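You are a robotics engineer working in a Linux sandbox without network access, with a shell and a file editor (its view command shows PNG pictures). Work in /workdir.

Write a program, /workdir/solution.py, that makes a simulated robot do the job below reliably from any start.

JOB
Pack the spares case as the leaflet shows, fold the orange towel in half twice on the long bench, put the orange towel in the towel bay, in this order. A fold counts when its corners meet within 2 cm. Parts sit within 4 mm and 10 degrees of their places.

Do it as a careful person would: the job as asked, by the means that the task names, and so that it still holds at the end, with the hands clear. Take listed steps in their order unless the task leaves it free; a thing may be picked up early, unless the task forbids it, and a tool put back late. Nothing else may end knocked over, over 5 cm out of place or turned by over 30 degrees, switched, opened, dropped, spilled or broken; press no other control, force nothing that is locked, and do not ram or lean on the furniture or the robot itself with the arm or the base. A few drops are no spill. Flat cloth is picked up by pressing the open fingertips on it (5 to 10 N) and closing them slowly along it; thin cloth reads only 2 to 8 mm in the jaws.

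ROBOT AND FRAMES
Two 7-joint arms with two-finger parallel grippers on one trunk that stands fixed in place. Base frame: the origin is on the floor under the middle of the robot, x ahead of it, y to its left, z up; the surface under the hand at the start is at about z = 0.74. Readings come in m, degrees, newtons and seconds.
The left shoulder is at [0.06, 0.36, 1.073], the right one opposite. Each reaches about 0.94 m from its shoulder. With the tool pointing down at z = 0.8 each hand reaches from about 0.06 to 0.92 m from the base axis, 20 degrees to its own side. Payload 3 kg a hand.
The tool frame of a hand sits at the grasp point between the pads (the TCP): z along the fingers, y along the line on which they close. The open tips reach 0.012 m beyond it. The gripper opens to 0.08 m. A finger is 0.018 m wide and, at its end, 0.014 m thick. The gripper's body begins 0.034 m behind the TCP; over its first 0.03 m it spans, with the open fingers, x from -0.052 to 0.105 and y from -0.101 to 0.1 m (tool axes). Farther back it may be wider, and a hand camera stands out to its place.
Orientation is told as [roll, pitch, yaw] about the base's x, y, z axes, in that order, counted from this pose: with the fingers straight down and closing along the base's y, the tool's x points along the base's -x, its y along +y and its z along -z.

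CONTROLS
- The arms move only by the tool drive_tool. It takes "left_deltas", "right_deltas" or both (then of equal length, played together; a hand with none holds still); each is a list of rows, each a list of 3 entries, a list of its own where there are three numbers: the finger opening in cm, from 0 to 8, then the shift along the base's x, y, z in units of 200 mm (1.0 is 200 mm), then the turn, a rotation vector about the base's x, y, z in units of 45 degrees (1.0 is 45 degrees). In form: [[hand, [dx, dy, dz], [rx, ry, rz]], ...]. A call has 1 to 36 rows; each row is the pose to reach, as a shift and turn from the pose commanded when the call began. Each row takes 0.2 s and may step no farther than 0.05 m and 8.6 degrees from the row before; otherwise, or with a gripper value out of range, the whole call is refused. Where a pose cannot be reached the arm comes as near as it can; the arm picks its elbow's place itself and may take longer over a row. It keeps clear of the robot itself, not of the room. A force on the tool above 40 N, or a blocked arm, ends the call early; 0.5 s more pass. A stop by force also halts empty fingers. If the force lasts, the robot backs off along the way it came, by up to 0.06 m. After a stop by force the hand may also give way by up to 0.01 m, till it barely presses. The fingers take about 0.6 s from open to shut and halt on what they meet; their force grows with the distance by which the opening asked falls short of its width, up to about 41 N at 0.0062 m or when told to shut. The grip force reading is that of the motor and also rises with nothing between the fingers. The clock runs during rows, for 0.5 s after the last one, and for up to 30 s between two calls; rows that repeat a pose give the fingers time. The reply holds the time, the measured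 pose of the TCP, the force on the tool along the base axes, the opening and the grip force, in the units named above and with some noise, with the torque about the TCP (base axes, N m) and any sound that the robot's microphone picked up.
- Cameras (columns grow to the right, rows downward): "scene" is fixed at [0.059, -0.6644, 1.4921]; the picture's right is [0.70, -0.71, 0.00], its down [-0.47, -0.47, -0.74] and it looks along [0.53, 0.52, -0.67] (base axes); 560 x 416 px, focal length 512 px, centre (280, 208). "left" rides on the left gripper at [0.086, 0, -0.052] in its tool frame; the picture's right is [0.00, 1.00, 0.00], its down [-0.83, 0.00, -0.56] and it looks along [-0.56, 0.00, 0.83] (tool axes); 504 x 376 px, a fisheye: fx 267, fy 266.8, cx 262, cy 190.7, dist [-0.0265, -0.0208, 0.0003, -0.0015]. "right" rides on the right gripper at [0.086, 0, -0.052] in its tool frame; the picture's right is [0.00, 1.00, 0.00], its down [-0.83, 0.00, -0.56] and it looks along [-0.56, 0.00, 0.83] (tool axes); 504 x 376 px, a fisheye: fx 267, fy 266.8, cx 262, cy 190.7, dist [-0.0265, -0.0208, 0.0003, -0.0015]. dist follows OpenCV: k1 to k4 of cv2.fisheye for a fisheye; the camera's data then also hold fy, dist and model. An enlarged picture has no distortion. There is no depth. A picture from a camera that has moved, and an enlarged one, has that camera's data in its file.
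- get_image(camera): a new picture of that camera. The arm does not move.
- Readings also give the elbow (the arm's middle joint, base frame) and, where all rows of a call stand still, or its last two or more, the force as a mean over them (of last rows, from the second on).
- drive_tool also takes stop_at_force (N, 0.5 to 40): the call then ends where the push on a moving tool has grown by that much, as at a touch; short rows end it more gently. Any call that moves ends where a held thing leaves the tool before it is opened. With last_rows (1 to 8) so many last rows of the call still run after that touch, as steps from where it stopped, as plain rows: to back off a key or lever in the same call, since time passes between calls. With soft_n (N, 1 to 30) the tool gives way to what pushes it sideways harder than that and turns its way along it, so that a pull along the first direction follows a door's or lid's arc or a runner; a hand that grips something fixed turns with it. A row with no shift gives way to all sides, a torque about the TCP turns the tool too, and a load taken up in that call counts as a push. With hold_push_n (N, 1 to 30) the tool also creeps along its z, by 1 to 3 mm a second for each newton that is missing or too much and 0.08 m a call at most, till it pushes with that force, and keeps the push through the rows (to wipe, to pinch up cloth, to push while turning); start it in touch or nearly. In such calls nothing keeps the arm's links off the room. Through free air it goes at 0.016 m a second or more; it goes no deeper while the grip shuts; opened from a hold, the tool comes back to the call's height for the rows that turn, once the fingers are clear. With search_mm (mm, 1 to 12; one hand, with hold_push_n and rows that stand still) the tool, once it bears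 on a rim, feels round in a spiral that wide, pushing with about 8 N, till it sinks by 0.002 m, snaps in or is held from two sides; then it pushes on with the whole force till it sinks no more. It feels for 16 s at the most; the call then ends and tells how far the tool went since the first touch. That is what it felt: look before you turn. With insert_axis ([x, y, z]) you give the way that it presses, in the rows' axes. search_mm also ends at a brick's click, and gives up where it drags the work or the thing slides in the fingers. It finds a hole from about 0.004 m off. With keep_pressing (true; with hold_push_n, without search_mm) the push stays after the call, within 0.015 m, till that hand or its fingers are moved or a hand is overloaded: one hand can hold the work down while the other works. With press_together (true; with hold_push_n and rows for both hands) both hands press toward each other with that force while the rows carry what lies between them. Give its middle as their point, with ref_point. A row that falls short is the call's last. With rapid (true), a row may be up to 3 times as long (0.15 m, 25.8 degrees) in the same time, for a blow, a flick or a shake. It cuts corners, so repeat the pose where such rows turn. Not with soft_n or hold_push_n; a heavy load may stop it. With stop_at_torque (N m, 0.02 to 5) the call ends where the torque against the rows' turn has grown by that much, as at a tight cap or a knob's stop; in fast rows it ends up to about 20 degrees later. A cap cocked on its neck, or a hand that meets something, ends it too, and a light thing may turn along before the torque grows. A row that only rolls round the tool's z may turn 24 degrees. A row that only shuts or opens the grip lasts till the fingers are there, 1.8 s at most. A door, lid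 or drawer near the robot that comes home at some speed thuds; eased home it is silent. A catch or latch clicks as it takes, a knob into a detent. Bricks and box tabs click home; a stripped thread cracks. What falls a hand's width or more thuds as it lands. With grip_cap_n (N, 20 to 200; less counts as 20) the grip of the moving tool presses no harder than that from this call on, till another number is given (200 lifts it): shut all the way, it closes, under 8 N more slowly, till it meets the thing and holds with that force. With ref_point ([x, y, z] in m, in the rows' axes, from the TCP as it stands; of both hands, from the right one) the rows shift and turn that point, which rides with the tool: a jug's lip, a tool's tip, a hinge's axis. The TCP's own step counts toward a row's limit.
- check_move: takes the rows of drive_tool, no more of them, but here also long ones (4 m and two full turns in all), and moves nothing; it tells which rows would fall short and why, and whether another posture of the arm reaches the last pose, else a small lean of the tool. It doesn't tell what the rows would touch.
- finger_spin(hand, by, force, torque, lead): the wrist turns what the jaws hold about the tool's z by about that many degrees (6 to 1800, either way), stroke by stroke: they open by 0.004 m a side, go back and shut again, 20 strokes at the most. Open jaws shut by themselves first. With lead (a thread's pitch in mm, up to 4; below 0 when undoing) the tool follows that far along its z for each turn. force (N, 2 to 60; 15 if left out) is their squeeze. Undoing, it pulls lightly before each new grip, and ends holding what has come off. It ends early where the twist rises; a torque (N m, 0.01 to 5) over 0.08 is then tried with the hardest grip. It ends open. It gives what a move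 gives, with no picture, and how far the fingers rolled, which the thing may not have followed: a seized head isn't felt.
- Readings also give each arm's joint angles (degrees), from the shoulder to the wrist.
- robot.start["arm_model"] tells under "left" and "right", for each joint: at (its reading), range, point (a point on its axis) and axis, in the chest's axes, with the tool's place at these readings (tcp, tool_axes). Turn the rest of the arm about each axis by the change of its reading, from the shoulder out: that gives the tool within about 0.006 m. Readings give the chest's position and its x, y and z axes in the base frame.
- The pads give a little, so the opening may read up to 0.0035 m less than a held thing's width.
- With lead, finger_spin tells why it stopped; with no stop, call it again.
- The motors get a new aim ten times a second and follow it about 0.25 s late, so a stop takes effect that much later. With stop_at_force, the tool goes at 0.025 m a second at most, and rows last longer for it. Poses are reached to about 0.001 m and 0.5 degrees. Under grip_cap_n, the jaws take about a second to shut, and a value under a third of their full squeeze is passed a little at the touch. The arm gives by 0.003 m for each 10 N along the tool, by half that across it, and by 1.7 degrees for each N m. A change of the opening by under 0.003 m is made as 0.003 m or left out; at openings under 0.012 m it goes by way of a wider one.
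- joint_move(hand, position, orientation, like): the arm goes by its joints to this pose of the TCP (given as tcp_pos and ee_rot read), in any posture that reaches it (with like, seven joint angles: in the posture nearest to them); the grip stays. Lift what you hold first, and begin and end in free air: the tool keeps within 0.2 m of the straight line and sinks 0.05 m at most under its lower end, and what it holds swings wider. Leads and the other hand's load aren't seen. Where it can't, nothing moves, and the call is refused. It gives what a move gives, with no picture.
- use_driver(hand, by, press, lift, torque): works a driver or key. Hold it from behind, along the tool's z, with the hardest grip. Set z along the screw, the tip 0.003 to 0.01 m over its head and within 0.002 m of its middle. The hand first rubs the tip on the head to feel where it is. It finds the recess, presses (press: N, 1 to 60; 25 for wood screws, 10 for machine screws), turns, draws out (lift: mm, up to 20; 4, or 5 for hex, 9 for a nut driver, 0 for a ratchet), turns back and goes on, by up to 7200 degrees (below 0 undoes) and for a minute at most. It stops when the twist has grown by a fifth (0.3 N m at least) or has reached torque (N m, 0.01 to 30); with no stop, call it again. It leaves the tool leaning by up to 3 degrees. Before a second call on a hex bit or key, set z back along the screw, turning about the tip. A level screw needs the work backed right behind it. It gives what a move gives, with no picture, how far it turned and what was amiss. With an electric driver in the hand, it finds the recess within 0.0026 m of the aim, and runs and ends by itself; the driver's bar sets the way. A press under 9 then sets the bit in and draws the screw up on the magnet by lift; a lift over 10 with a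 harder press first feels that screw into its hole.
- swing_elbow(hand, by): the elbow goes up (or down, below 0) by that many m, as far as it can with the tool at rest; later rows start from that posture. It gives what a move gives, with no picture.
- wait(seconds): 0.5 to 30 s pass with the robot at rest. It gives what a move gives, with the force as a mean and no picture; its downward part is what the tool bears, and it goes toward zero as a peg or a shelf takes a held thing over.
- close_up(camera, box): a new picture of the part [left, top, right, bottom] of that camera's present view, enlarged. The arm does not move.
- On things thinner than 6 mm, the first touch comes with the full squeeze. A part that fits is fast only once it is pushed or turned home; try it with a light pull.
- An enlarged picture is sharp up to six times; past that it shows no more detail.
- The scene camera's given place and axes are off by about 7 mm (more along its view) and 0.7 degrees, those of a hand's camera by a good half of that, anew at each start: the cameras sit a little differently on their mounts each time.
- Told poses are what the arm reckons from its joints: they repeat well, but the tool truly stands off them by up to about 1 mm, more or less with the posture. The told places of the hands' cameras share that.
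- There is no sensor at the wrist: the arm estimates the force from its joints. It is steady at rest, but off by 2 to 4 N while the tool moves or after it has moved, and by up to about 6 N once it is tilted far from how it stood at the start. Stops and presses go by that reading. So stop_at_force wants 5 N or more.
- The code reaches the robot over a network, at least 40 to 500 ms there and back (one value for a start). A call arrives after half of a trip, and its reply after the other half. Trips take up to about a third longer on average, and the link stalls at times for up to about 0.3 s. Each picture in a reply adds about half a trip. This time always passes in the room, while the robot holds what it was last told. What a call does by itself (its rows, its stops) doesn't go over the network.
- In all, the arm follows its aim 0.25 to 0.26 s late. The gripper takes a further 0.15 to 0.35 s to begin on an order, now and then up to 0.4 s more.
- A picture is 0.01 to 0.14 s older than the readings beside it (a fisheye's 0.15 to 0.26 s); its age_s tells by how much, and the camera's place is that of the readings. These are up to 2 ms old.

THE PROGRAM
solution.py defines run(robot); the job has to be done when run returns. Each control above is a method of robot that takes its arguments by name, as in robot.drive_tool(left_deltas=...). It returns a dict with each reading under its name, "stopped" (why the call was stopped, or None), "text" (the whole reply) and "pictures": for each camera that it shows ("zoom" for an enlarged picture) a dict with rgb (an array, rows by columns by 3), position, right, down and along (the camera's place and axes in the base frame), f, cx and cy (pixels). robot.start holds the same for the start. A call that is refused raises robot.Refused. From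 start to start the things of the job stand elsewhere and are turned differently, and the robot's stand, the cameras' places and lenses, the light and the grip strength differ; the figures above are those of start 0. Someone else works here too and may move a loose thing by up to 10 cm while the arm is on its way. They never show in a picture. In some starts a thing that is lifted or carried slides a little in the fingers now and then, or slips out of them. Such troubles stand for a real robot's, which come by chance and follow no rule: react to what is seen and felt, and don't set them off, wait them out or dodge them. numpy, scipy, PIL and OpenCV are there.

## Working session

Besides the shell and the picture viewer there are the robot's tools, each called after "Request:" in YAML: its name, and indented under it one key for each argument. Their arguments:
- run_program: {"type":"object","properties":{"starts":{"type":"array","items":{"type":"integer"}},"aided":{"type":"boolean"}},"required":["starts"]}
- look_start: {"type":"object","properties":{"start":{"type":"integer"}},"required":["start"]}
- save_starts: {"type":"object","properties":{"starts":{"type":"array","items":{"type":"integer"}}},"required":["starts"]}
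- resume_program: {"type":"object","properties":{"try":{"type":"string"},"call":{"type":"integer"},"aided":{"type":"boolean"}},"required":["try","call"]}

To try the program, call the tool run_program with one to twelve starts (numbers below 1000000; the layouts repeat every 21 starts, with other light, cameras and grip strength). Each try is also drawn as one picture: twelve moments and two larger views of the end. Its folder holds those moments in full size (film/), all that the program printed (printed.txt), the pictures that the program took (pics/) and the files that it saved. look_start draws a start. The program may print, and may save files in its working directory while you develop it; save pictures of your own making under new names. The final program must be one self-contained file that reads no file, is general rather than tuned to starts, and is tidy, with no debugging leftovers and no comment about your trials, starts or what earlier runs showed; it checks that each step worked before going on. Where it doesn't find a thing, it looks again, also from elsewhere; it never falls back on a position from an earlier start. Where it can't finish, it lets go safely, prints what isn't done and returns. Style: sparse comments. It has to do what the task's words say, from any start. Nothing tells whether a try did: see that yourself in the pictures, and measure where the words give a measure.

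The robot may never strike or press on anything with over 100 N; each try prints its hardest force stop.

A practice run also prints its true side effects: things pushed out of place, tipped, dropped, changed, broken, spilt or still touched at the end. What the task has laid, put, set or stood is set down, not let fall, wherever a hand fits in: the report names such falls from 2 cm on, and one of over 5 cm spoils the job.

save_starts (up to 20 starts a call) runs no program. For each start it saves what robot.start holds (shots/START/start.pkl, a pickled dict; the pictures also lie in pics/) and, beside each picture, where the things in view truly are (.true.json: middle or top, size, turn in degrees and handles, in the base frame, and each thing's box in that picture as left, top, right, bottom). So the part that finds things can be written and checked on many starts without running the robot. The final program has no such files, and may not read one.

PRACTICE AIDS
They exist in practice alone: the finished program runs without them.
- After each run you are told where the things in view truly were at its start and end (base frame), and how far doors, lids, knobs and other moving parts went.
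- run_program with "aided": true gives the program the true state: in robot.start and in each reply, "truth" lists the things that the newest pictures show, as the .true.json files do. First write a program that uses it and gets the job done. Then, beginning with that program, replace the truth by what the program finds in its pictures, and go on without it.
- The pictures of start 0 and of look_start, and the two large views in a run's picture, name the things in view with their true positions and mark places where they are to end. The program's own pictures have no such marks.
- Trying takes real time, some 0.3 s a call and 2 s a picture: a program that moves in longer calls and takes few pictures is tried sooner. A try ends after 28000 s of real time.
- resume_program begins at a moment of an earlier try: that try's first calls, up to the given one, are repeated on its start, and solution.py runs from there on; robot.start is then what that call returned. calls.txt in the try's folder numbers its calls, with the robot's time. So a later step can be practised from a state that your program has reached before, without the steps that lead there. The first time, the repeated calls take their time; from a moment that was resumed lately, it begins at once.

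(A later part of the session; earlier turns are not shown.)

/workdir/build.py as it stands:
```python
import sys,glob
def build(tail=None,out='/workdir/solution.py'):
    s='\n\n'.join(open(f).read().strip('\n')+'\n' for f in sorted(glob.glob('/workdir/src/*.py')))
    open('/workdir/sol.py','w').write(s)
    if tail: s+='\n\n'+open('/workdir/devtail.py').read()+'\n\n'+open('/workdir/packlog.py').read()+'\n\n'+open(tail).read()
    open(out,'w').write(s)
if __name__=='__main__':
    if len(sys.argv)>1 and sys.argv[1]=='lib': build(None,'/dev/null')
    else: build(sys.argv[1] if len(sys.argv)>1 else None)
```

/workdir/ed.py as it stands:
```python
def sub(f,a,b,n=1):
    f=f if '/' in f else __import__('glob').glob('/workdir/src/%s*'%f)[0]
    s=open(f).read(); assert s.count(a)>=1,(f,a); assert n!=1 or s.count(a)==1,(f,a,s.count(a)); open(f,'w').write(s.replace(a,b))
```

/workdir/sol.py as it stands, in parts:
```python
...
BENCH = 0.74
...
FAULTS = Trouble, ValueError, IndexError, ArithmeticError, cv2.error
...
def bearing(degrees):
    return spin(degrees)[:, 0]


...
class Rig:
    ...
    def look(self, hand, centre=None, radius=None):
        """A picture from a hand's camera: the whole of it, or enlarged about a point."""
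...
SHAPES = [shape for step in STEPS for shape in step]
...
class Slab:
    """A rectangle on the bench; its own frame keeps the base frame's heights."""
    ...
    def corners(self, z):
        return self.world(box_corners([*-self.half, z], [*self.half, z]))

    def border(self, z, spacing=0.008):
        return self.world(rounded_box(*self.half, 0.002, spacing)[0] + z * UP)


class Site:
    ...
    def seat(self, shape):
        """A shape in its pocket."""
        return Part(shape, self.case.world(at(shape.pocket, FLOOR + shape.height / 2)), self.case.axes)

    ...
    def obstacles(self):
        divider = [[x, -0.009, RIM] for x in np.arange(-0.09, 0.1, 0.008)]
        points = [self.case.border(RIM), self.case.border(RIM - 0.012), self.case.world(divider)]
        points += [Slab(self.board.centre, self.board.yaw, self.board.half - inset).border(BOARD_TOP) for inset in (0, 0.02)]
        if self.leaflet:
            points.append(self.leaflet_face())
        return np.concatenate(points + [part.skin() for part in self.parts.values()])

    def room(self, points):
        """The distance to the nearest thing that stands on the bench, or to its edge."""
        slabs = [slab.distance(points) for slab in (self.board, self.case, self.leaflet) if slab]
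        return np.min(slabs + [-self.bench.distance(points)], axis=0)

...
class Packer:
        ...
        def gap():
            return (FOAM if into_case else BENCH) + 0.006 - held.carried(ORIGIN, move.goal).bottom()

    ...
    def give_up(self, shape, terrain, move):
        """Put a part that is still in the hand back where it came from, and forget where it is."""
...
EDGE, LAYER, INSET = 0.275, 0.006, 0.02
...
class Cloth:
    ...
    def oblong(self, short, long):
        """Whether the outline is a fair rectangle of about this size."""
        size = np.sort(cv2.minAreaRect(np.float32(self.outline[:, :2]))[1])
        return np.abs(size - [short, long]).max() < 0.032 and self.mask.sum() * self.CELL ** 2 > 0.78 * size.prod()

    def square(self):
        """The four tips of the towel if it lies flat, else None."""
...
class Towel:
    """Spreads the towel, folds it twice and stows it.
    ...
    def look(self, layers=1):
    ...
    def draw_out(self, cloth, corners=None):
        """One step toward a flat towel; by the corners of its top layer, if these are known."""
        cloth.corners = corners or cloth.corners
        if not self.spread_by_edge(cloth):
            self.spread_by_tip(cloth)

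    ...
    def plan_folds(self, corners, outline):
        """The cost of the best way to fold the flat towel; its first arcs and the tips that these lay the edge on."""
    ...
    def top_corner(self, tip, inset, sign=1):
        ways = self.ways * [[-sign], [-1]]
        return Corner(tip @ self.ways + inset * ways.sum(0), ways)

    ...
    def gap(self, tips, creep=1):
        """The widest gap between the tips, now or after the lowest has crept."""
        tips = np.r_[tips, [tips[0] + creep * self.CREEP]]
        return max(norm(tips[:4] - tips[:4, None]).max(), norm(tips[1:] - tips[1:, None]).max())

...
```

```bash
cd /workdir; python3 build.py lib >/dev/null; cat > tmp/h2.py <<'E'
import sys,time; sys.path.insert(0,'/workdir')
from dv import *
from sol import *
S=pickle.load(open('tmp/sites.pkl','rb'))
print(list(S))
cases=[(73,[0.542,-0.139],114,1),(73,[0.51,-0.128],100,-1),(78,[.597,.004],135,1),(78,[.577,-.034],135,-1),(67,[.616,.048],80,1),(67,[.614,.048],80,-1),(63,[.554,-.071],90,1),(62,[.588,-.132],90,1)]
for st,c,line,sense in cases:
    s=[k for k in S if k%21==st%21][0]
    site=S[s][1]
    for packed in (0,1):
        if packed: site.parts={sh:site.seat(sh) for sh in SHAPES}
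        t=Towel.__new__(Towel); t.site=site; t.obstacles=site.obstacles(); t.missed=[]; t.barred=[]; t.hem=bearing(line-90*sense)
        sq=Slab(c,line,[EDGE/2]*2); cost,(arcs,lo)=t.plan_folds(sq.corners(BENCH)[[0,2,6,4]],sq.border(BENCH))
        print(st,s,'packed',packed,'cost %.2f room %.3f'%(cost,site.room(sq.corners(BENCH)).min()),flush=True)
    S=pickle.load(open('tmp/sites.pkl','rb'))
E
python3 tmp/h2.py; cat exp_t32.py; cat src/30_site.py
```

```text
[0, 1, 3, 4, 5, 6, 7, 8, 9, 10, 11, 12, 13, 14, 15, 16, 17, 18, 19, 20]
73 10 packed 0 cost 0.84 room 0.017
73 10 packed 1 cost 0.93 room 0.017
73 10 packed 0 cost 0.84 room 0.029
73 10 packed 1 cost 0.84 room 0.029
78 15 packed 0 cost 1.07 room 0.041
78 15 packed 1 cost 1.07 room 0.041
78 15 packed 0 cost 1.08 room -0.000
78 15 packed 1 cost 1.08 room -0.000
67 4 packed 0 cost 1.04 room 0.014
67 4 packed 1 cost 1.04 room 0.014
67 4 packed 0 cost 1.07 room 0.014
67 4 packed 1 cost 1.07 room 0.014
63 0 packed 0 cost 1.04 room 0.015
63 0 packed 1 cost 1.04 room 0.015
62 20 packed 0 cost 1.45 room 0.001
62 20 packed 1 cost 1.45 room 0.001
import os
LIMIT=640
_get=Spy.__getattr__
def _limited(s,name):
    if s.__dict__.get('time',0)>LIMIT: raise SystemExit('dev limit')
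    return _get(s,name)
Spy.__getattr__=_limited
_pa=Towel.put_away
def _pa2(s,cloth,tips,tol):
    r=_pa(s,cloth,tips,tol)
    if r:
        log('SUCCESS t=%.0f'%SPY[0].time); c=s.look(4); t=s.stack_tips(c,tips,0,FLOOR-BENCH); s.unfold(c,t[3])
    return False
Towel.put_away=_pa2
_run=run
def run(robot):
    robot=spy(robot); log(os.getcwd())
    try:
        rig=Rig(robot); calibrate(rig); site=look_round(rig,find_site); packer=Packer(rig,site); packer.survey()
        if min(norm(site.case.centre[:2]-c) for c in ([.568,-.382],[.857,-.28],[.501,-.448]))<.008: log('LEFT',[x.name for x in packer.pack_all()])
        log('stowed',fold_and_stow(rig,site,packer))
    finally: verdict(); log('END towel',_tc(),'t',robot.time,'real',time.time()-T0)
# ---------------------------------------------------------------- the bench and what stands on it

BENCH_HALF, BOARD_HALF, CASE_HALF, LEAFLET_HALF = (0.95, 0.399), (0.08, 0.155), (0.098, 0.176), (0.21, 0.095)
BOARD_TOP, FLOOR, FOAM, RIM = BENCH + 0.008, BENCH + 0.005, BENCH + 0.017, BENCH + 0.03
BAY, FOAM_MIDDLE, FOAM_HALF = np.array([0, 0.082, FLOOR]), np.array([0, -0.091, 0]), np.array([0.094, 0.08])


class Slab:
    """A rectangle on the bench; its own frame keeps the base frame's heights."""

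    def __init__(self, centre, yaw, half):
        self.centre, self.yaw, self.half = at(centre, 0), yaw, np.array(half)
        self.axes = spin(yaw)

    def world(self, points):
        return np.asarray(points) @ self.axes.T + self.centre

    def local(self, points):
        return (points - self.centre) @ self.axes

    def distance(self, points):
        d = np.abs(self.local(points)[..., :2]) - self.half
        return norm(np.maximum(d, 0)) + np.minimum(d.max(-1), 0)

    def corners(self, z):
        return self.world(box_corners([*-self.half, z], [*self.half, z]))

    def border(self, z, spacing=0.008):
        return self.world(rounded_box(*self.half, 0.002, spacing)[0] + z * UP)


class Site:
    """Where things are. The case's y points to its towel bay, the bench's and the leaflet's away from the robot."""

    def __init__(self, bench, board, case, leaflet, wood):
        self.bench, self.board, self.case, self.leaflet, self.wood = bench, board, case, leaflet, wood
        self.parts = {}
        self.towel = np.zeros((0, 3))

    def seat(self, shape):
        """A shape in its pocket."""
        return Part(shape, self.case.world(at(shape.pocket, FLOOR + shape.height / 2)), self.case.axes)

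    def seated(self, part):
        seat = self.seat(part.shape)
        askew = 0 if part.shape.round else 90 - abs(90 - angle(part.axes[:, 0], seat.axes[:, 0]))
        return norm(part.centre - seat.centre) < 0.005 and max(part.tilt(), askew) < 7

    def leaflet_face(self):
        return self.leaflet.world([[x, -0.095 + 0.134 * t, BENCH + 0.265 * t]
                                   for x in np.linspace(-0.21, 0.21, 22) for t in np.linspace(0, 1, 16)])

    def leaflet_hull(self):
        return self.leaflet.world([[x, y, z] for x in (-0.225, 0.225)
                                   for y, z in ((-0.105, BENCH), (0.11, BENCH), (0.04, BENCH + 0.28))])

    def obstacles(self):
        divider = [[x, -0.009, RIM] for x in np.arange(-0.09, 0.1, 0.008)]
        points = [self.case.border(RIM), self.case.border(RIM - 0.012), self.case.world(divider)]
        points += [Slab(self.board.centre, self.board.yaw, self.board.half - inset).border(BOARD_TOP) for inset in (0, 0.02)]
        if self.leaflet:
            points.append(self.leaflet_face())
        return np.concatenate(points + [part.skin() for part in self.parts.values()])

    def room(self, points):
        """The distance to the nearest thing that stands on the bench, or to its edge."""
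        slabs = [slab.distance(points) for slab in (self.board, self.case, self.leaflet) if slab]
        return np.min(slabs + [-self.bench.distance(points)], axis=0)

    def spots(self, spacing=0.015):
        """A grid of free points on the bench in front of the robot."""
        grid = np.array([[x, y, BENCH] for x in np.arange(0.3, 0.85, spacing) for y in np.arange(-0.4, 0.3, spacing)])
        return grid[self.room(grid) > 0.03]
```

```bash
cd /workdir; grep -n 'time' src/*.py | head; grep -n 'print' src/*.py; sed -n '/^class Rig/,/def pose/p' src/00_core.py; cat src/55_packing.py
```

```text
src/55_packing.py:348:                    print(f"Passing over a part for now: {trouble}.")
src/90_job.py:25:            print(f"Starting on the towel again: {trouble}.")
src/90_job.py:44:        print(f"Stopped: {trouble}.")
src/90_job.py:48:        print(f"The hands may not be clear: {trouble}.")
src/90_job.py:50:    print("Not done: " + ", ".join(undone) + "." if undone else "Done.")
class Rig:
    """The robot's controls in terms of poses in the base frame."""

    def __init__(self, robot):
        self.robot = robot
        self.now = robot.start
        self.asked = {hand: 0.08 for hand in SIDE}
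        self.mount = {hand: np.zeros(6) for hand in SIDE}
        self.lens = {}
        for hand in SIDE:
            data = robot.start["pictures"][hand]
            p, R = self.pose(hand)
            local = {key: R.T @ data[key] for key in ("right", "down", "along")}
            self.lens[hand] = View({**data, **local, "position": R.T @ (data["position"] - p)})

    def pose(self, hand):
# ---------------------------------------------------------------- packing the case

class Packer:
    """Takes the parts to their pockets, by way of the bench where one move will not do."""

    def __init__(self, rig, site):
        self.rig, self.site = rig, site
        self.packed, self.set_down, self.shunned, self.doubted = set(), set(), [], []
        self.last_seen, self.case_known, self.rechecked = {}, False, set()

    # Keeping track of the parts and the case

    def note(self, shape, part):
        site = self.site
        self.packed.discard(shape)
        if not part:
            self.last_seen[shape] = site.parts.pop(shape).centre if shape in site.parts else self.last_seen.get(shape)
            return
        site.parts[shape] = part
        if shape in self.set_down and site.seated(part):
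            self.packed.add(shape)

    def update(self, views, middle, reach):
        """Check the known parts against some pictures, and seek the others in them."""
        for view in views:
            weigh(view, self.site)
        for a, b in itertools.combinations(self.doubted, 2):
            if a.shape is b.shape and norm(a.centre - b.centre) < 0.015:
                explain(a, views)
        for shape in sorted(SHAPES, key=lambda shape: (shape not in self.packed, MATERIALS.index(shape.key))):
            part = self.site.parts.get(shape)
            if part and shape not in self.packed and sum(view.sees(view.project(part.skin())).all() for view in views) > 1:
                part = confirm(part, self.site, views)
                self.note(shape, part)
            if not part:
                part = find_part(shape, self.site, views, middle, reach)
                self.note(shape, part)
            if part:
                explain(part, views, shape in self.packed)

    def survey(self):
        rig, site = self.rig, self.site
        middle = at(site.board.centre, BENCH + 0.02) + 0.04 * site.bench.axes[:, 0]
        views = circle(rig, "left", middle, 0.4, [middle + k * 0.11 * site.board.axes[:, 1] for k in (-1, 1)], 0.2)
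        site.board, _ = snap_slab(site.board, views, rectangle(BOARD_HALF, BOARD_TOP), [0.008, 0.004, 0.002, 0.0015],
                                  mount=rig.mount["left"])
        self.update(views, site.board.centre, 0.36)

    def survey_case(self):
        """Find the case's exact place; returns the pictures of it."""
        rig, site = self.rig, self.site
        for attempt in range(3):
            if attempt:
                rig.park(*SIDE)
                self.move_case(look_round(rig, lambda mosaic: find_case(mosaic, site.bench)))
            middle = at(site.case.world(FOAM_MIDDLE), FOAM)
            views = circle(rig, "right", middle, 0.3, [middle], 0.13)
            mount = rig.mount["right"].copy()
            case, support = fit_case(site.case, [masked(view, site.parts.values()) for view in views], self.unpacked(), 0.03,
                                     None if self.packed else mount)
            if support > 0.35:
                rig.mount["right"], self.case_known = mount, True
                self.move_case(case)
                return views
        raise Trouble("the case is not in sight")

    def unpacked(self):
        return [shape for shape in SHAPES if shape not in self.packed]

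    def move_case(self, case):
        old, self.site.case = self.site.case, case
        for shape, part in self.site.parts.items():
            if old.distance(part.centre) < 0:
                self.site.parts[shape] = part.carried((old.centre, old.axes), (case.centre, case.axes))

    def search(self, shape):
        """Look where a part was last seen, then farther and farther from there."""
        site = self.site
        last = self.last_seen.get(shape)
        last = at(site.board.centre if last is None else last, BENCH + 0.02)
        places = [at(site.bench.world([x, y, 0]), BENCH + 0.02) for x in np.arange(-0.82, 0.2, 0.25) for y in (-0.29, -0.05)]
        for place in [last] + sorted(places, key=lambda place: norm(place - last)):
            hand = "left" if place[1] > 0 else "right"
            if norm((place - SHOULDER[hand])[:2]) < 0.9:
                self.update(circle(self.rig, hand, place, 0.33, [place], 0.17), place, 0.24)
            if shape in site.parts:
                return
        self.doubted.clear()
        raise Trouble(f"the {shape.name} is not in sight")

    def glance(self, hand, part):
        """Look closely at a part and note where it is now."""
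        shape = part.shape
        view = self.rig.look(hand, part.centre, shape.height / 2 + 0.025)
        weigh(view, self.site)
        view = masked(view, self.site.parts.values(), part)
        found = confirm(part, self.site, [view]) or find_part(shape, self.site, [view], part.centre, 0.05)
        if found:
            found = orient(found, view)
        else:
            self.doubted.append(part)
        self.note(shape, found)
        return found

    def examine(self, part, ways):
        """Glance at a part along the easiest of some ways."""
        eyes = part.centre + 0.24 * unit(ways)
        hand, eye = min(itertools.product(SIDE, eyes), key=lambda option: viewpoint(*option, part.centre, 0)[1])
        self.rig.park(OTHER[hand])
        self.rig.face(hand, eye, part.centre)
        return self.glance(hand, part)

    def inspect(self):
        """Look at all the pockets again, and closely at those in doubt."""
        site, views = self.site, self.survey_case()
        for view in views:
            weigh(view, site)
        for shape in [shape for shape in SHAPES if shape in self.packed]:
            seat = site.seat(shape)
            self.note(shape, confirm(seat, site, [masked(view, site.parts.values(), seat) for view in views]))
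            found = [self.examine(seat, [UP + 0.4 * bearing(yaw + by) for by in (0, -40, 40)])
                     for yaw in (180, 90, 270) if shape not in self.packed]
            if shape not in self.packed:
                self.note(shape, max(filter(None, found), key=lambda part: part.score, default=None))

    # Moving

    def travel(self, hand, terrain, pose, lift, load=np.zeros((0, 3)), grip=None):
        """Cross over all that is on the bench, no higher than need be, and stop at least some way above a pose."""
        rig, bench, start, routes = self.rig, self.site.bench, self.rig.pose(hand), []
        points = np.r_[terrain.SKIN + 0.06 * terrain.WAYS, load]
        (middle,), (turned,) = route(hand, start, pose, [0.5])
        for pull in (0, 0.1, 0.2):
            stops = [start, (middle - pull * bench.axes[:, 1], turned), pose]
            p, R = (np.concatenate(stack) for stack in zip(*[route(hand, *leg, np.linspace(0, 1, 20))
                                                            for leg in zip(stops, stops[1:])]))
            height = 0.025 - terrain.headroom(points @ R.transpose(0, 2, 1) + p[:, None] * [1, 1, 0])[:, 1].min()
            routes.append((height + pull * (0.4 if bench.distance(stops[1][0]) < -0.1 else 9), height, stops))
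        _, height, (start, middle, end) = min(routes, key=lambda option: option[0])
        hover = max(pose[0][2] + lift, TALLEST - (points @ pose[1][2]).min())
        if start[0][2] < height - 0.01:
            self.rise(hand, height - start[0][2])
            if len(load):
                self.check_grip(hand)
        stops = [(at(p, max(height, z)), R) for (p, R), z in ((middle, (start[0][2] + hover) / 2), (end, hover))]
        stops += [(at(end[0], hover), end[1])] * int(height > hover + 0.02)
        rig.go({hand: stops}, grip=grip, rest=1)

    def lower(self, hand, pose, above=0.0, force=8):
        """Go over a pose, at least some way above it, and gently down; returns how far short the hand was held up."""
        rig, (p, R) = self.rig, pose
        for _ in range(2):
            start = rig.pose(hand)
            top = max(start[0][2] - p[2], above)
            over = at(start[0], p[2] + top), start[1]
            count = int(rows_needed(hand, over, (p + top * UP, R))) + 1
            poses = [over, *zip(*route(hand, over, (p + top * UP, R), np.arange(1, count + 1) / count))]
            heights = np.r_[np.arange(top - 0.005, 0.008, -0.005), np.arange(min(top, 0.008) - 0.002, 0, -0.002), 0]
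            poses += [(p + height * UP, R) for height in heights]
            if not rig.drive({hand: [(*stop, rig.asked[hand]) for stop in poses]}, stop_at_force=force):
                return 0.0
            if rig.asked[hand] == 0 and not self.holding(hand):
                break
            above = 0.0
        return rig.pose(hand)[0][2] - p[2]

    def feel_in(self, hand, pose):
        """Feel round the rim of a pocket till the part sinks; returns how far short of its pose the hand stays."""
        self.check_grip(hand)
        self.rig.set_grip([hand], [0] * 3, hold_push_n=6, search_mm=4, insert_axis=[0, 0, -1])
        return self.rig.pose(hand)[0][2] - pose[0][2]

    def rise(self, hand, by):
        p, R = self.rig.pose(hand)
        self.rig.move(hand, (p + min(by, 0.012) * UP, R), (p + by * UP, R), rest=1)

    def holding(self, hand):
        return self.rig.asked[hand] == 0 and self.rig.opening(hand) > 0.003

    def check_grip(self, hand):
        if not self.holding(hand):
            raise Trouble("the part has slipped out")

    def pick(self, part, terrain, move):
        """Returns the gripped part in the tool's frame, or None if it is not where it was thought to be."""
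        rig, hand, shape = self.rig, move.hand, part.shape
        rig.park(OTHER[hand])
        rig.untwist(hand)
        self.travel(hand, terrain, move.pose, 0.06, grip=move.opening)
        found = self.glance(hand, part)
        if not found or shape in self.packed:
            return None
        if norm(found.centre - part.centre) > 0.006 or angle(found.axis, part.axis) > 12:
            return None
        change = turn(swing(part.axis, found.axis)) if shape.round else found.axes @ part.axes.T
        move.pose = found.centre + change @ (move.pose[0] - part.centre), change @ move.pose[1]
        if self.lower(hand, move.pose) > 0.003:
            raise Trouble("something is in the way")
        rig.set_grip([hand], [0, 0])
        if not (0.5 * move.width if shape.soft else move.width - 0.005) < rig.opening(hand) < move.girth + 0.004:
            self.doubted.append(found)
            raise Trouble("the part is not gripped")
        p, R = rig.pose(hand)
        return Part(shape, (found.centre - p) @ R * [1, 0, 1], move.hold.R[0].T)

    def in_hand(self, move, held):
        """Look at the part in the hand; returns it in the tool's frame, or None if it is not made out."""
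        rig, hand, shape = self.rig, move.hand, held.shape
        self.check_grip(hand)
        expected = held.carried(ORIGIN, rig.pose(hand))
        view = masked(rig.look(hand, expected.centre, shape.height / 2 + 0.018), self.site.parts.values(), expected)
        part = fit_held(expected, view, min((rig.opening(hand) + 0.0012) / move.width, 1) if shape.soft else 1)
        return part and part.carried(view.tool, ORIGIN)

    def measure(self, move, held):
        """Look at the part in the hand and at the case below it; returns the part in the tool's frame."""
        def slip(part):
            return norm(part.skin() - held.skin()).max()

        rig, site, hand, shape = self.rig, self.site, move.hand, held.shape
        pose, part = rig.pose(hand), self.in_hand(move, held) or held
        # Edges behind the part can feign a slip, so a large one has to show against another background too.
        if slip(part) > 0.005:
            self.rise(hand, 0.04)
            part = min(part, self.in_hand(move, held) or part, key=slip)
            rig.move(hand, pose, pace=0.5, rest=1)
        pose = rig.pose(hand)
        part, expected = part.carried(ORIGIN, pose), held.carried(ORIGIN, pose)
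        if not move.goals.in_case:
            change = turn(swing(expected.axis, part.axis)) if angle(expected.axis, part.axis) > 8 else np.eye(3)
            return expected.carried(pose, (pose[0], change @ pose[1])).carried(pose, ORIGIN)
        view = masked(rig.look(hand, at(site.seat(shape).centre, FOAM), 0.075), [part, *site.parts.values()])
        edges = foam_edges(self.unpacked())
        case, support = snap_slab(site.case, [view], edges, [0.003, 0.002, 0.0015], yellowness, firm=True)
        if support > 0.22:
            self.move_case(case)
        elif support < 0.1 or shape not in self.rechecked:
            self.rechecked.add(shape)
            self.case_known = False
            raise Trouble("the case may have moved")
        return part.carried(pose, ORIGIN)

    def aim(self, move, terrain, held):
        """The pose in which to let go of a part, given how it sits in the hand."""
        goals = pocket_goals(self.site, held.shape) if move.goals.in_case else move.goals
        hold = Holds(held.local(np.zeros((1, 3))), held.axes.T[None], move.hold.width, move.hold.girth, 0)
        p, R = (stack[0] for stack in hold.poses(goals.centres, goals.axes))
        cost = goals.costs(move.hand, terrain, hold, lenient=True)[0]
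        cost += 0.02 * angle(R[..., 0], move.goal[1][:, 0]) + 10 * norm((p - move.goal[0])[:, :2])
        if cost.min() > move.cost + 2.5:
            raise Trouble("the part has slid too far in the fingers")
        return p[cost.argmin()], R[cost.argmin()]

    def place(self, held, terrain, move):
        """Carry a gripped part to its goal; returns it as let go."""
        rig, hand, into_case = self.rig, move.hand, move.goals.in_case

        def gap():
            return (FOAM if into_case else BENCH) + 0.006 - held.carried(ORIGIN, move.goal).bottom()

        self.travel(hand, terrain, move.goal, 0.03, held.skin())
        for _ in range(3):
            self.check_grip(hand)
            self.lower(hand, (move.goal[0] + gap() * UP, move.goal[1]))
            held = self.measure(move, held)
            p, R = move.goal = self.aim(move, terrain, held)
            if into_case:
                if self.lower(hand, move.goal, gap() - 0.002, 6) < 0.003 or self.feel_in(hand, move.goal) < 0.003:
                    break
            elif self.lower(hand, (p - 0.003 * UP, R), gap(), 6) < 0.014:
                break
        else:
            self.case_known = not into_case
            raise Trouble("the part does not go down")
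        self.check_grip(hand)
        part = held.carried(ORIGIN, rig.pose(hand))
        rig.set_grip([hand], [move.girth + 2 * move.goals.play] * 2)
        self.rise(hand, 0.065)
        return self.site.seat(part.shape) if into_case else part.moved(np.r_[0, 0, BENCH - part.bottom(), 0, 0, 0])

    def give_up(self, shape, terrain, move):
        """Put a part that is still in the hand back where it came from, and forget where it is."""
        rig, hand = self.rig, move.hand
        if self.holding(hand) and rig.miss(hand, *move.pose) > 0.005:
            try:
                self.travel(hand, terrain, move.pose, 0.03, box_corners([-0.02] * 3, [0.02, 0.02, 0.06]))
            except Trouble:
                move.pose = at(rig.pose(hand)[0], BENCH + TIP), rig.pose(hand)[1]
            if self.holding(hand):
                self.lower(hand, move.pose, force=6)
        self.note(shape, None)
        if rig.asked[hand] == 0:
            self.last_seen[shape] = rig.pose(hand)[0]
            rig.set_grip([hand], [move.opening] * 2)
        self.rise(hand, 0.08)
        self.shunned.append(move.pose)

    def transfer(self, part):
        shape, terrain = part.shape, Terrain(self.site, part.shape)
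        move = plan_move(self.site, terrain, part, self.shunned)
        if not move and self.site.seated(part):
            self.set_down.add(shape)
            self.note(shape, part)
            return
        if not move and part.score > 0.6:
            raise Trouble(f"there is no room to take the {shape.name}")
        if not move:
            self.doubted.append(part)
            self.note(shape, None)
            return
        try:
            held = self.pick(part, terrain, move)
            if held:
                del self.site.parts[shape]
                self.set_down.discard(shape)
                part = self.site.parts[shape] = self.place(held, terrain, move)
                if move.goals.in_case:
                    self.set_down.add(shape)
                    self.glance(move.hand, part)
        except FAULTS:
            self.give_up(shape, terrain, move)

    def pack(self, shape):
        for _ in range(10):
            if not self.case_known:
                self.survey_case()
            if shape not in self.site.parts:
                self.search(shape)
            if shape in self.packed:
                return
            part, seat = self.site.parts[shape], self.site.seat(shape)
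            for other in self.site.parts.values():
                if other is not part and norm((other.skin() - seat.centre)[:, :2]).min() < shape.radius:
                    raise Trouble(f"the {other.shape.name} lies over the pocket of the {shape.name}")
            if shape.key in TWO_FACED and 50 < part.tilt() < 130:
                part = self.examine(part, [UP + end * part.axis for end in (1, -1)])
            if part:
                self.transfer(part)

    def pack_all(self):
        """Go through the leaflet's steps, then again for whatever a last look finds amiss; returns what is left."""
        for attempt in range(3):
            wanted = self.unpacked()
            for shape in wanted:
                try:
                    self.pack(shape)
                except FAULTS as trouble:
                    print(f"Passing over a part for now: {trouble}.")
                    self.rig.park(*SIDE)
            self.inspect()
            if not self.unpacked() or (attempt and self.unpacked() == wanted):
                break
        return self.unpacked()
```

```bash
cd /workdir; cat > tmp/ed18.py <<'E'
import sys; sys.path.insert(0,'/workdir')
from ed import sub
sub('70','LAG, SKEW = 0.025, 0.009','LAG, SKEW = 0.025, 0.011')
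sub('70','''        for _ in range(16):
            cloth = self.look()
            corners = cloth.square()
            if corners is not None and self.site.room(corners).min() > -0.01:
                cost, plan = self.plan_folds(corners, cloth.outline)
                if cost < 1.1:
                    self.doubled = False
                    return plan
''','''        limit = 1.12
        for _ in range(16):
            cloth = self.look()
            corners = cloth.square()
            if corners is not None and self.site.room(corners).min() > -0.01:
                cost, plan = self.plan_folds(corners, cloth.outline)
                if cost < limit:
                    self.doubled = False
                    return plan
                print("The towel lies flat, but with too little room for the hands.")
                limit = min(limit + 0.035, 1.19)
''')
sub('70','''                self.draw_out(cloth, [self.top_corner(strip[1], 0.004), self.top_corner(strip[2], 0.004, -1)])
''','''                print(f"Undoing the first fold: it would leave the corners {1000 * self.gap(aims):.0f} mm apart.")
                self.draw_out(cloth, [self.top_corner(strip[1], 0.004), self.top_corner(strip[2], 0.004, -1)])
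''')
sub('70','''        if not neat or self.gap(tips) > tolerance + 0.005:
''','''        print(f"Folded twice: the corners lie {1000 * self.gap(tips):.0f} mm apart.")
        if not neat or self.gap(tips) > tolerance + 0.005:
''')
sub('70','''            if not cloth.oblong(EDGE / 2, EDGE / 2) or self.gap(tips, 0) > tolerance:
''','''            print(f"Moved to the bay: the corners lie {1000 * self.gap(tips, 0):.0f} mm apart.")
            if not cloth.oblong(EDGE / 2, EDGE / 2) or self.gap(tips, 0) > tolerance:
''')
sub('90','''    towel = Towel(rig, site)
    for tolerance in np.linspace(0.017, 0.021, 20):
        try:
''','''    towel, begun = Towel(rig, site), rig.now["time_s"]
    while rig.now["time_s"] < begun + PATIENCE:
        tolerance = np.interp(rig.now["time_s"], [begun, begun + PATIENCE], [0.017, 0.0205])
        try:
''')
sub('90','''def clear_hands(rig):''','''PATIENCE = 4500


def clear_hands(rig):''')
sub('55','''        except FAULTS:
            self.give_up(shape, terrain, move)''','''        except FAULTS as trouble:
            print(f"Starting on the {shape.name} again: {trouble}.")
            self.give_up(shape, terrain, move)''')
E
python3 tmp/ed18.py; grep -n 'self.now' src/00_core.py; python3 build.py; python3 tmp/names.py sol.py; wc solution.py; tail -30 solution.py
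```

```text
312:        self.now = robot.start
323:        R = Rotation.from_euler("xyz", self.now[hand + "_ee_rot"], degrees=True).as_matrix() @ DOWNWARD
324:        return np.array(self.now[hand + "_tcp_pos"], float), R
327:        return self.now[hand + "_opening"]
330:        self.now = self.robot.wait(seconds=seconds)
344:                self.now = self.robot.drive_tool(**deltas, **options)
347:            if self.now["stopped"] or "out of reach" in self.now["text"]:
348:                return self.now["stopped"] or "out of reach"
384:            bent = np.abs(self.now[hand + "_joint angles"])[[2, 4]].max() > 65
394:            self.now = self.robot.joint_move(hand=hand, position=p.tolist(), orientation=angles.tolist(),
402:        if abs(self.now[hand + "_joint angles"][6] - posture(hand, *self.pose(hand))[-1]) > 100:
413:            if not 3 < self.now[hand + "_joint angles"][2] < 70 or self.miss(hand, *wide[hand]) > 0.02:
undefined set()
unused [] set() set()
long []
  2876  18647 150191 solution.py
                if towel.put_away(*folded, tolerance):
                    site.towel = np.zeros((0, 3))
                    return True
        except FAULTS as trouble:
            print(f"Starting on the towel again: {trouble}.")
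            clear_hands(rig)
            towel.place = look_round(rig, lambda mosaic: find_towel(mosaic, site.bench)).mean(0)
    return False


def run(robot):
    rig, parts, stowed = Rig(robot), SHAPES, False
    try:
        calibrate(rig)
        site = look_round(rig, find_site)
        packer = Packer(rig, site)
        packer.survey()
        parts = packer.pack_all()
        stowed = fold_and_stow(rig, site, packer)
        if not parts:
            packer.inspect()
            parts = packer.pack_all() if packer.unpacked() else []
    except (*FAULTS, robot.Refused) as trouble:
        print(f"Stopped: {trouble}.")
    try:
        clear_hands(rig)
    except (*FAULTS, robot.Refused) as trouble:
        print(f"The hands may not be clear: {trouble}.")
    undone = [f"packing the {shape.name}" for shape in parts] + ["folding and stowing the towel"] * (not stowed)
    print("Not done: " + ", ".join(undone) + "." if undone else "Done.")
```

Request:
run_program:
  starts: [105,109,110,115,117,120]

```text
start 105: the program ran to its end; ended at 1836 s after 760 calls; force stops 5, the hardest at 40 N; side effects: none; picture: runs/108_start105/film.png
truly, at the start (base frame, m): yellow spares case middle [0.507, -0.4, 0.755], turned -1.0 degrees; green grease pot middle [0.593, 0.103, 0.76], turned -63.0 degrees; orange seal pot middle [0.496, 0.073, 0.755], turned -178.0 degrees; blue line spool middle [0.37, 0.164, 0.761], turned -5.0 degrees; teal defog bottle middle [0.621, 0.272, 0.782], turned 170.0 degrees; marker beacon middle [0.616, 0.227, 0.779], turned -56.0 degrees; black valve stopper middle [0.495, 0.216, 0.763], turned 56.0 degrees; brass valve insert middle [0.377, 0.246, 0.76], turned 164.0 degrees; pink mouthpiece middle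 [0.357, 0.077, 0.751], turned -14.0 degrees; purple torch battery middle [0.576, 0.236, 0.78], turned -88.0 degrees; inflator nipple middle [0.557, 0.266, 0.769], turned 177.0 degrees; orange towel middle [0.594, -0.05, 0.761], its own corners [[0.564, -0.093, 0.743], [0.515, -0.004, 0.743], [0.549, 0.007, 0.78], [0.673, -0.165, 0.743]], 29% lying open; long bench top [0.699, -0.64, 0.74], turned -90.0 degrees; towel bay top [0.508, -0.318, 0.745], turned -1.0 degrees; spares board middle [0.513, 0.196, 0.748], turned -88.0 degrees; spares leaflet middle [0.906, -0.201, 0.873], turned -89.0 degrees
truly, at the end (base frame, m): yellow spares case middle [0.507, -0.4, 0.755], turned -1.0 degrees; green grease pot middle [0.444, -0.441, 0.761], turned 159.0 degrees; orange seal pot middle [0.506, -0.443, 0.765], turned 156.0 degrees; blue line spool middle [0.566, -0.443, 0.758], turned -7.0 degrees; teal defog bottle middle [0.512, -0.498, 0.779], turned 168.0 degrees; marker beacon middle [0.567, -0.5, 0.776], turned -57.0 degrees; black valve stopper middle [0.479, -0.545, 0.76], turned 70.0 degrees; brass valve insert middle [0.529, -0.545, 0.757], turned 162.0 degrees; pink mouthpiece middle [0.448, -0.497, 0.764], turned -1.0 degrees; purple torch battery middle [0.435, -0.545, 0.777], turned -89.0 degrees; inflator nipple middle [0.572, -0.548, 0.766], turned 161.0 degrees; orange towel middle [0.496, -0.326, 0.765], its own corners [[0.555, -0.278, 0.766], [0.554, -0.266, 0.759], [0.556, -0.272, 0.753], [0.555, -0.276, 0.748]], 21% lying open; long bench top [0.699, -0.64, 0.74], turned -90.0 degrees; towel bay top [0.508, -0.318, 0.745], turned -1.0 degrees
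Starting on the mouthpiece again: the part has slid too far in the fingers.
Undoing the first fold: it would leave the corners 26 mm apart.
Folded twice: the corners lie 10 mm apart.
Moved to the bay: the corners lie 12 mm apart.
Moved to the bay: the corners lie 18 mm apart.
Folded twice: the corners lie 14 mm apart.
Moved to the bay: the corners lie 12 mm apart.
Moved to the bay: the corners lie 12 mm apart.
Done.

start 109: the program ran to its end; ended at 2564 s after 901 calls; force stops 0; side effects: none; picture: runs/108_start109/film.png
truly, at the start (base frame, m): yellow spares case middle [0.484, -0.255, 0.755], turned -6.0 degrees; green grease pot middle [0.559, 0.266, 0.764], turned -91.0 degrees; orange seal pot middle [0.476, 0.369, 0.768], turned -180.0 degrees; blue line spool middle [0.345, 0.358, 0.761], turned 172.0 degrees; teal defog bottle middle [0.592, 0.333, 0.782], turned -67.0 degrees; marker beacon middle [0.41, 0.292, 0.779], turned 132.0 degrees; black valve stopper middle [0.446, 0.17, 0.755], turned 89.0 degrees; brass valve insert middle [0.355, 0.253, 0.76], turned -13.0 degrees; pink mouthpiece middle [0.669, 0.214, 0.759], turned 83.0 degrees; purple torch battery middle [0.395, 0.378, 0.78], turned -143.0 degrees; inflator nipple middle [0.545, 0.357, 0.769], turned -75.0 degrees; orange towel middle [0.604, 0.037, 0.763], its own corners [[0.588, -0.006, 0.743], [0.523, 0.066, 0.757], [0.553, 0.125, 0.77], [0.638, -0.052, 0.747]], 27% lying open; long bench top [0.699, -0.54, 0.74], turned -90.0 degrees; towel bay top [0.492, -0.174, 0.745], turned -6.0 degrees; spares board middle [0.496, 0.306, 0.748], turned -91.0 degrees; spares leaflet middle [0.933, -0.081, 0.873], turned -99.0 degrees
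truly, at the end (base frame, m): yellow spares case middle [0.485, -0.261, 0.755], turned -6.0 degrees; green grease pot middle [0.42, -0.297, 0.761], turned -37.0 degrees; orange seal pot middle [0.482, -0.303, 0.765], turned -125.0 degrees; blue line spool middle [0.541, -0.309, 0.758], turned -134.0 degrees; teal defog bottle middle [0.481, -0.359, 0.779], turned -73.0 degrees; marker beacon middle [0.536, -0.365, 0.776], turned 126.0 degrees; black valve stopper middle [0.445, -0.403, 0.76], turned 160.0 degrees; brass valve insert middle [0.495, -0.408, 0.757], turned -20.0 degrees; pink mouthpiece middle [0.417, -0.353, 0.764], turned -6.0 degrees; purple torch battery middle [0.403, -0.398, 0.777], turned -149.0 degrees; inflator nipple middle [0.538, -0.413, 0.766], turned -56.0 degrees; orange towel middle [0.491, -0.179, 0.759], its own corners [[0.558, -0.118, 0.753], [0.56, -0.122, 0.748], [0.548, -0.126, 0.77], [0.555, -0.115, 0.761]], 25% lying open; long bench top [0.699, -0.54, 0.74], turned -90.0 degrees; towel bay top [0.494, -0.179, 0.745], turned -6.0 degrees
Starting on the inflator nipple again: the case may have moved.
Undoing the first fold: it would leave the corners 34 mm apart.
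Undoing the first fold: it would leave the corners 44 mm apart.
Folded twice: the corners lie 13 mm apart.
Moved to the bay: the corners lie 28 mm apart.
Folded twice: the corners lie 13 mm apart.
Moved to the bay: the corners lie 33 mm apart.
Folded twice: the corners lie 18 mm apart.
Moved to the bay: the corners lie 13 mm apart.
Done.

start 110: the program ran to its end; ended at 1720 s after 719 calls; force stops 0; side effects: none; picture: runs/108_start110/film.png
truly, at the start (base frame, m): yellow spares case middle [0.538, -0.491, 0.755], turned 95.0 degrees; green grease pot middle [0.638, 0.134, 0.764], turned -97.0 degrees; orange seal pot middle [0.397, 0.22, 0.768], turned 116.0 degrees; blue line spool middle [0.419, 0.106, 0.761], turned -166.0 degrees; teal defog bottle middle [0.624, 0.221, 0.782], turned 33.0 degrees; marker beacon middle [0.694, 0.121, 0.779], turned 153.0 degrees; black valve stopper middle [0.535, 0.13, 0.763], turned 162.0 degrees; brass valve insert middle [0.468, 0.036, 0.751], turned -171.0 degrees; pink mouthpiece middle [0.543, 0.188, 0.767], turned -87.0 degrees; purple torch battery middle [0.531, 0.033, 0.749], turned 3.0 degrees; inflator nipple middle [0.415, 0.167, 0.769], turned -98.0 degrees; orange towel middle [0.655, -0.105, 0.763], its own corners [[0.638, -0.152, 0.743], [0.573, -0.075, 0.759], [0.598, -0.017, 0.774], [0.697, -0.192, 0.748]], 27% lying open; long bench top [0.749, -0.69, 0.74], turned -90.0 degrees; towel bay top [0.457, -0.497, 0.745], turned 95.0 degrees; spares board middle [0.539, 0.15, 0.748], turned -87.0 degrees
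truly, at the end (base frame, m): yellow spares case middle [0.538, -0.491, 0.755], turned 94.0 degrees; green grease pot middle [0.584, -0.55, 0.761], turned -93.0 degrees; orange seal pot middle [0.58, -0.487, 0.765], turned 121.0 degrees; blue line spool middle [0.575, -0.428, 0.758], turned -162.0 degrees; teal defog bottle middle [0.636, -0.476, 0.779], turned 37.0 degrees; marker beacon middle [0.631, -0.422, 0.776], turned 158.0 degrees; black valve stopper middle [0.686, -0.505, 0.76], turned 167.0 degrees; brass valve insert middle [0.682, -0.453, 0.757], turned -116.0 degrees; pink mouthpiece middle [0.64, -0.541, 0.764], turned -86.0 degrees; purple torch battery middle [0.689, -0.547, 0.777], turned 112.0 degrees; inflator nipple middle [0.678, -0.41, 0.766], turned 127.0 degrees; orange towel middle [0.458, -0.503, 0.758], its own corners [[0.541, -0.547, 0.748], [0.528, -0.54, 0.766], [0.532, -0.556, 0.759], [0.538, -0.554, 0.751]], 28% lying open; long bench top [0.749, -0.69, 0.74], turned -90.0 degrees; towel bay top [0.456, -0.497, 0.745], turned 94.0 degrees
Starting on the inflator nipple again: a move was cut short (stopped in row 14 (right hand): the held thing left the tool; the commanded pose is now the measured one).
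Starting on the inflator nipple again: a move was cut short (stopped in row 5 (right hand): the held thing left the tool; the commanded pose is now the measured one).
Starting on the inflator nipple again: a move was cut short (stopped in row 4 (right hand): the held thing left the tool; the commanded pose is now the measured one).
Starting on the torch battery again: a move was cut short (stopped in row 8 (right hand): the held thing left the tool; the commanded pose is now the measured one).
Folded twice: the corners lie 31 mm apart.
Folded twice: the corners lie 44 mm apart.
Folded twice: the corners lie 31 mm apart.
Folded twice: the corners lie 18 mm apart.
Moved to the bay: the corners lie 18 mm apart.
Done.

start 115: the program ran to its end; ended at 2452 s after 895 calls; force stops 3, the hardest at 40 N; side effects: none; picture: runs/108_start115/film.png
truly, at the start (base frame, m): yellow spares case middle [0.541, -0.499, 0.755], turned 154.0 degrees; green grease pot middle [0.505, 0.188, 0.764], turned -163.0 degrees; orange seal pot middle [0.437, 0.019, 0.755], turned -176.0 degrees; blue line spool middle [0.342, 0.073, 0.759], turned 31.0 degrees; teal defog bottle middle [0.7, 0.203, 0.754], turned -88.0 degrees; marker beacon middle [0.615, 0.135, 0.779], turned 48.0 degrees; black valve stopper middle [0.609, 0.081, 0.763], turned -161.0 degrees; brass valve insert middle [0.557, 0.061, 0.76], turned 10.0 degrees; pink mouthpiece middle [0.576, 0.248, 0.751], turned -174.0 degrees; purple torch battery middle [0.695, 0.066, 0.749], turned -13.0 degrees; inflator nipple middle [0.515, 0.068, 0.769], turned 118.0 degrees; orange towel middle [0.604, -0.104, 0.756], its own corners [[0.584, -0.165, 0.743], [0.504, -0.103, 0.757], [0.556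, 0.004, 0.743], [0.736, -0.166, 0.776]], 44% lying open; long bench top [0.699, -0.69, 0.74], turned -90.0 degrees; towel bay top [0.505, -0.573, 0.745], turned 154.0 degrees; spares board middle [0.505, 0.14, 0.748], turned -90.0 degrees
truly, at the end (base frame, m): yellow spares case middle [0.541, -0.499, 0.755], turned 154.0 degrees; green grease pot middle [0.615, -0.489, 0.761], turned -161.0 degrees; orange seal pot middle [0.56, -0.462, 0.765], turned -81.0 degrees; blue line spool middle [0.506, -0.435, 0.758], turned 18.0 degrees; teal defog bottle middle [0.58, -0.409, 0.779], turned -115.0 degrees; marker beacon middle [0.529, -0.384, 0.776], turned 51.0 degrees; black valve stopper middle [0.63, -0.379, 0.76], turned -163.0 degrees; brass valve insert middle [0.585, -0.357, 0.757], turned -61.0 degrees; pink mouthpiece middle [0.638, -0.438, 0.764], turned 154.0 degrees; purple torch battery middle [0.668, -0.399, 0.777], turned -136.0 degrees; inflator nipple middle [0.546, -0.338, 0.766], turned 122.0 degrees; orange towel middle [0.5, -0.58, 0.76], its own corners [[0.588, -0.561, 0.748], [0.584, -0.542, 0.758], [0.587, -0.56, 0.759], [0.58, -0.562, 0.765]], 26% lying open; long bench top [0.699, -0.69, 0.74], turned -90.0 degrees; towel bay top [0.505, -0.573, 0.745], turned 154.0 degrees
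Starting on the valve stopper again: the part is not gripped.
Folded twice: the corners lie 17 mm apart.
Moved to the bay: the corners lie 25 mm apart.
Starting on the towel again: the towel does not come to lie flat.
Undoing the first fold: it would leave the corners 32 mm apart.
Folded twice: the corners lie 15 mm apart.
Moved to the bay: the corners lie 17 mm apart.
Done.

start 117: the program ran to its end; ended at 2562 s after 1046 calls; force stops 3, the hardest at 40 N; side effects: none; picture: runs/108_start117/film.png
truly, at the start (base frame, m): yellow spares case middle [0.5, -0.447, 0.755], turned 16.0 degrees; green grease pot middle [0.415, 0.239, 0.761], turned -99.0 degrees; orange seal pot middle [0.331, 0.106, 0.768], turned -10.0 degrees; blue line spool middle [0.389, 0.058, 0.759], turned -19.0 degrees; teal defog bottle middle [0.383, 0.119, 0.782], turned 10.0 degrees; marker beacon middle [0.445, 0.033, 0.751], turned -175.0 degrees; black valve stopper middle [0.438, 0.139, 0.763], turned 140.0 degrees; brass valve insert middle [0.593, 0.132, 0.76], turned -153.0 degrees; pink mouthpiece middle [0.519, 0.216, 0.767], turned 2.0 degrees; purple torch battery middle [0.269, 0.164, 0.749], turned 93.0 degrees; inflator nipple middle [0.593, 0.029, 0.748], turned -176.0 degrees; orange towel middle [0.549, -0.131, 0.764], its own corners [[0.534, -0.178, 0.743], [0.465, -0.108, 0.752], [0.5, -0.049, 0.772], [0.589, -0.218, 0.748]], 26% lying open; long bench top [0.649, -0.69, 0.74], turned -90.0 degrees; towel bay top [0.478, -0.368, 0.745], turned 16.0 degrees; spares board middle [0.467, 0.145, 0.748], turned -90.0 degrees; spares leaflet middle [0.913, -0.269, 0.873], turned -92.0 degrees
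truly, at the end (base frame, m): yellow spares case middle [0.5, -0.447, 0.755], turned 16.0 degrees; green grease pot middle [0.452, -0.505, 0.761], turned -102.0 degrees; orange seal pot middle [0.511, -0.488, 0.765], turned -25.0 degrees; blue line spool middle [0.569, -0.47, 0.758], turned -19.0 degrees; teal defog bottle middle [0.533, -0.54, 0.779], turned 10.0 degrees; marker beacon middle [0.587, -0.526, 0.776], turned -64.0 degrees; black valve stopper middle [0.515, -0.594, 0.76], turned 140.0 degrees; brass valve insert middle [0.563, -0.58, 0.757], turned -153.0 degrees; pink mouthpiece middle [0.471, -0.558, 0.764], turned 15.0 degrees; purple torch battery middle [0.473, -0.605, 0.777], turned 45.0 degrees; inflator nipple middle [0.605, -0.57, 0.766], turned -57.0 degrees; orange towel middle [0.48, -0.367, 0.767], its own corners [[0.544, -0.416, 0.748], [0.544, -0.418, 0.754], [0.546, -0.414, 0.76], [0.539, -0.416, 0.765]], 20% lying open; long bench top [0.649, -0.69, 0.74], turned -90.0 degrees; towel bay top [0.478, -0.368, 0.745], turned 16.0 degrees
Undoing the first fold: it would leave the corners 44 mm apart.
Undoing the first fold: it would leave the corners 26 mm apart.
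Undoing the first fold: it would leave the corners 41 mm apart.
Starting on the towel again: the towel does not come to lie flat.
Folded twice: the corners lie 15 mm apart.
Moved to the bay: the corners lie 8 mm apart.
Done.

start 120: the program ran to its end; ended at 1662 s after 672 calls; force stops 0; side effects: none; picture: runs/108_start120/film.png
truly, at the start (base frame, m): yellow spares case middle [0.858, -0.28, 0.755], turned -118.0 degrees; green grease pot middle [0.264, 0.14, 0.761], turned 101.0 degrees; orange seal pot middle [0.45, 0.052, 0.755], turned 46.0 degrees; blue line spool middle [0.537, 0.216, 0.761], turned -76.0 degrees; teal defog bottle middle [0.414, 0.23, 0.782], turned -98.0 degrees; marker beacon middle [0.471, 0.376, 0.771], turned -22.0 degrees; black valve stopper middle [0.33, 0.158, 0.763], turned -45.0 degrees; brass valve insert middle [0.467, 0.163, 0.76], turned -180.0 degrees; pink mouthpiece middle [0.342, 0.11, 0.767], turned -138.0 degrees; purple torch battery middle [0.4, 0.299, 0.772], turned 90.0 degrees; inflator nipple middle [0.332, 0.228, 0.761], turned 133.0 degrees; orange towel middle [0.683, 0.076, 0.764], its own corners [[0.704, 0.031, 0.743], [0.601, 0.037, 0.753], [0.591, 0.103, 0.771], [0.776, 0.043, 0.748]], 27% lying open; long bench top [1.159, -0.241, 0.74], turned -45.0 degrees; towel bay top [0.931, -0.318, 0.745], turned -118.0 degrees; spares board middle [0.435, 0.209, 0.748], turned -45.0 degrees
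truly, at the end (base frame, m): yellow spares case middle [0.858, -0.28, 0.755], turned -118.0 degrees; green grease pot middle [0.85, -0.205, 0.761], turned -108.0 degrees; orange seal pot middle [0.821, -0.261, 0.765], turned -1.0 degrees; blue line spool middle [0.793, -0.313, 0.758], turned -74.0 degrees; teal defog bottle middle [0.768, -0.24, 0.779], turned -96.0 degrees; marker beacon middle [0.742, -0.289, 0.776], turned -20.0 degrees; black valve stopper middle [0.739, -0.19, 0.76], turned -42.0 degrees; brass valve insert middle [0.716, -0.235, 0.757], turned -177.0 degrees; pink mouthpiece middle [0.798, -0.183, 0.764], turned -117.0 degrees; purple torch battery middle [0.759, -0.152, 0.777], turned 92.0 degrees; inflator nipple middle [0.697, -0.273, 0.766], turned 135.0 degrees; orange towel middle [0.941, -0.316, 0.758], its own corners [[0.857, -0.334, 0.77], [0.858, -0.341, 0.748], [0.855, -0.346, 0.754], [0.851, -0.349, 0.759]], 27% lying open; long bench top [1.159, -0.241, 0.74], turned -45.0 degrees; towel bay top [0.931, -0.318, 0.745], turned -118.0 degrees; door lever middle [0.529, 0.828, 1.021], turned to -0.0 degrees (shut 0.0, open 40.0); door middle [0.325, 1.032, 0.999], turned to 0.0 degrees (shut 0.0, open 100.0)
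truly, parts that move: door turns from 0 (shut) to 100 (open) degrees: 0 at the start, 0 to 0 on the way, 0 at the end; door lever turns from 0 (shut) to 40 (open) degrees: -0 at the start, -0 to -0 on the way, -0 at the end
Undoing the first fold: it would leave the corners 59 mm apart.
Undoing the first fold: it would leave the corners 30 mm apart.
Starting on the towel again: the towel does not come to lie flat.
Folded twice: the corners lie 17 mm apart.
Moved to the bay: the corners lie 16 mm apart.
Done.
```

```bash
cd /workdir; cat > tmp/judge.py <<'E'
import sys,re,glob,numpy as np; sys.path.insert(0,'/workdir')
print(sorted(glob.glob('runs/108_start105/*')))
E
python3 tmp/judge.py; head -30 runs/108_start105/calls.txt; cat runs/108_start105/printed.txt
```

```text
['runs/108_start105/calls.txt', 'runs/108_start105/film', 'runs/108_start105/film.png', 'runs/108_start105/pics', 'runs/108_start105/printed.txt', 'runs/108_start105/solution.py']
1 1.4 s drive_tool
2 1.6 s close_up
3 1.8 s close_up
4 3.7 s drive_tool
5 3.8 s close_up
6 4.1 s close_up
7 6.2 s drive_tool
8 6.3 s close_up
9 6.6 s close_up
10 8.7 s drive_tool
11 11.2 s drive_tool
12 11.4 s get_image
13 11.6 s get_image
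14 13.5 s drive_tool
15 13.7 s get_image
16 13.9 s get_image
17 17.7 s drive_tool
18 21.8 s drive_tool
19 21.9 s close_up
20 22.2 s close_up
21 25.5 s drive_tool
22 25.6 s close_up
23 25.9 s close_up
24 29.4 s drive_tool
25 29.6 s close_up
26 29.8 s close_up
27 41.3 s drive_tool
28 44.3 s drive_tool
29 44.5 s close_up
30 48.0 s drive_tool
Starting on the mouthpiece again: the part has slid too far in the fingers.
Undoing the first fold: it would leave the corners 26 mm apart.
Folded twice: the corners lie 10 mm apart.
Moved to the bay: the corners lie 12 mm apart.
Moved to the bay: the corners lie 18 mm apart.
Folded twice: the corners lie 14 mm apart.
Moved to the bay: the corners lie 12 mm apart.
Moved to the bay: the corners lie 12 mm apart.
Done.
```

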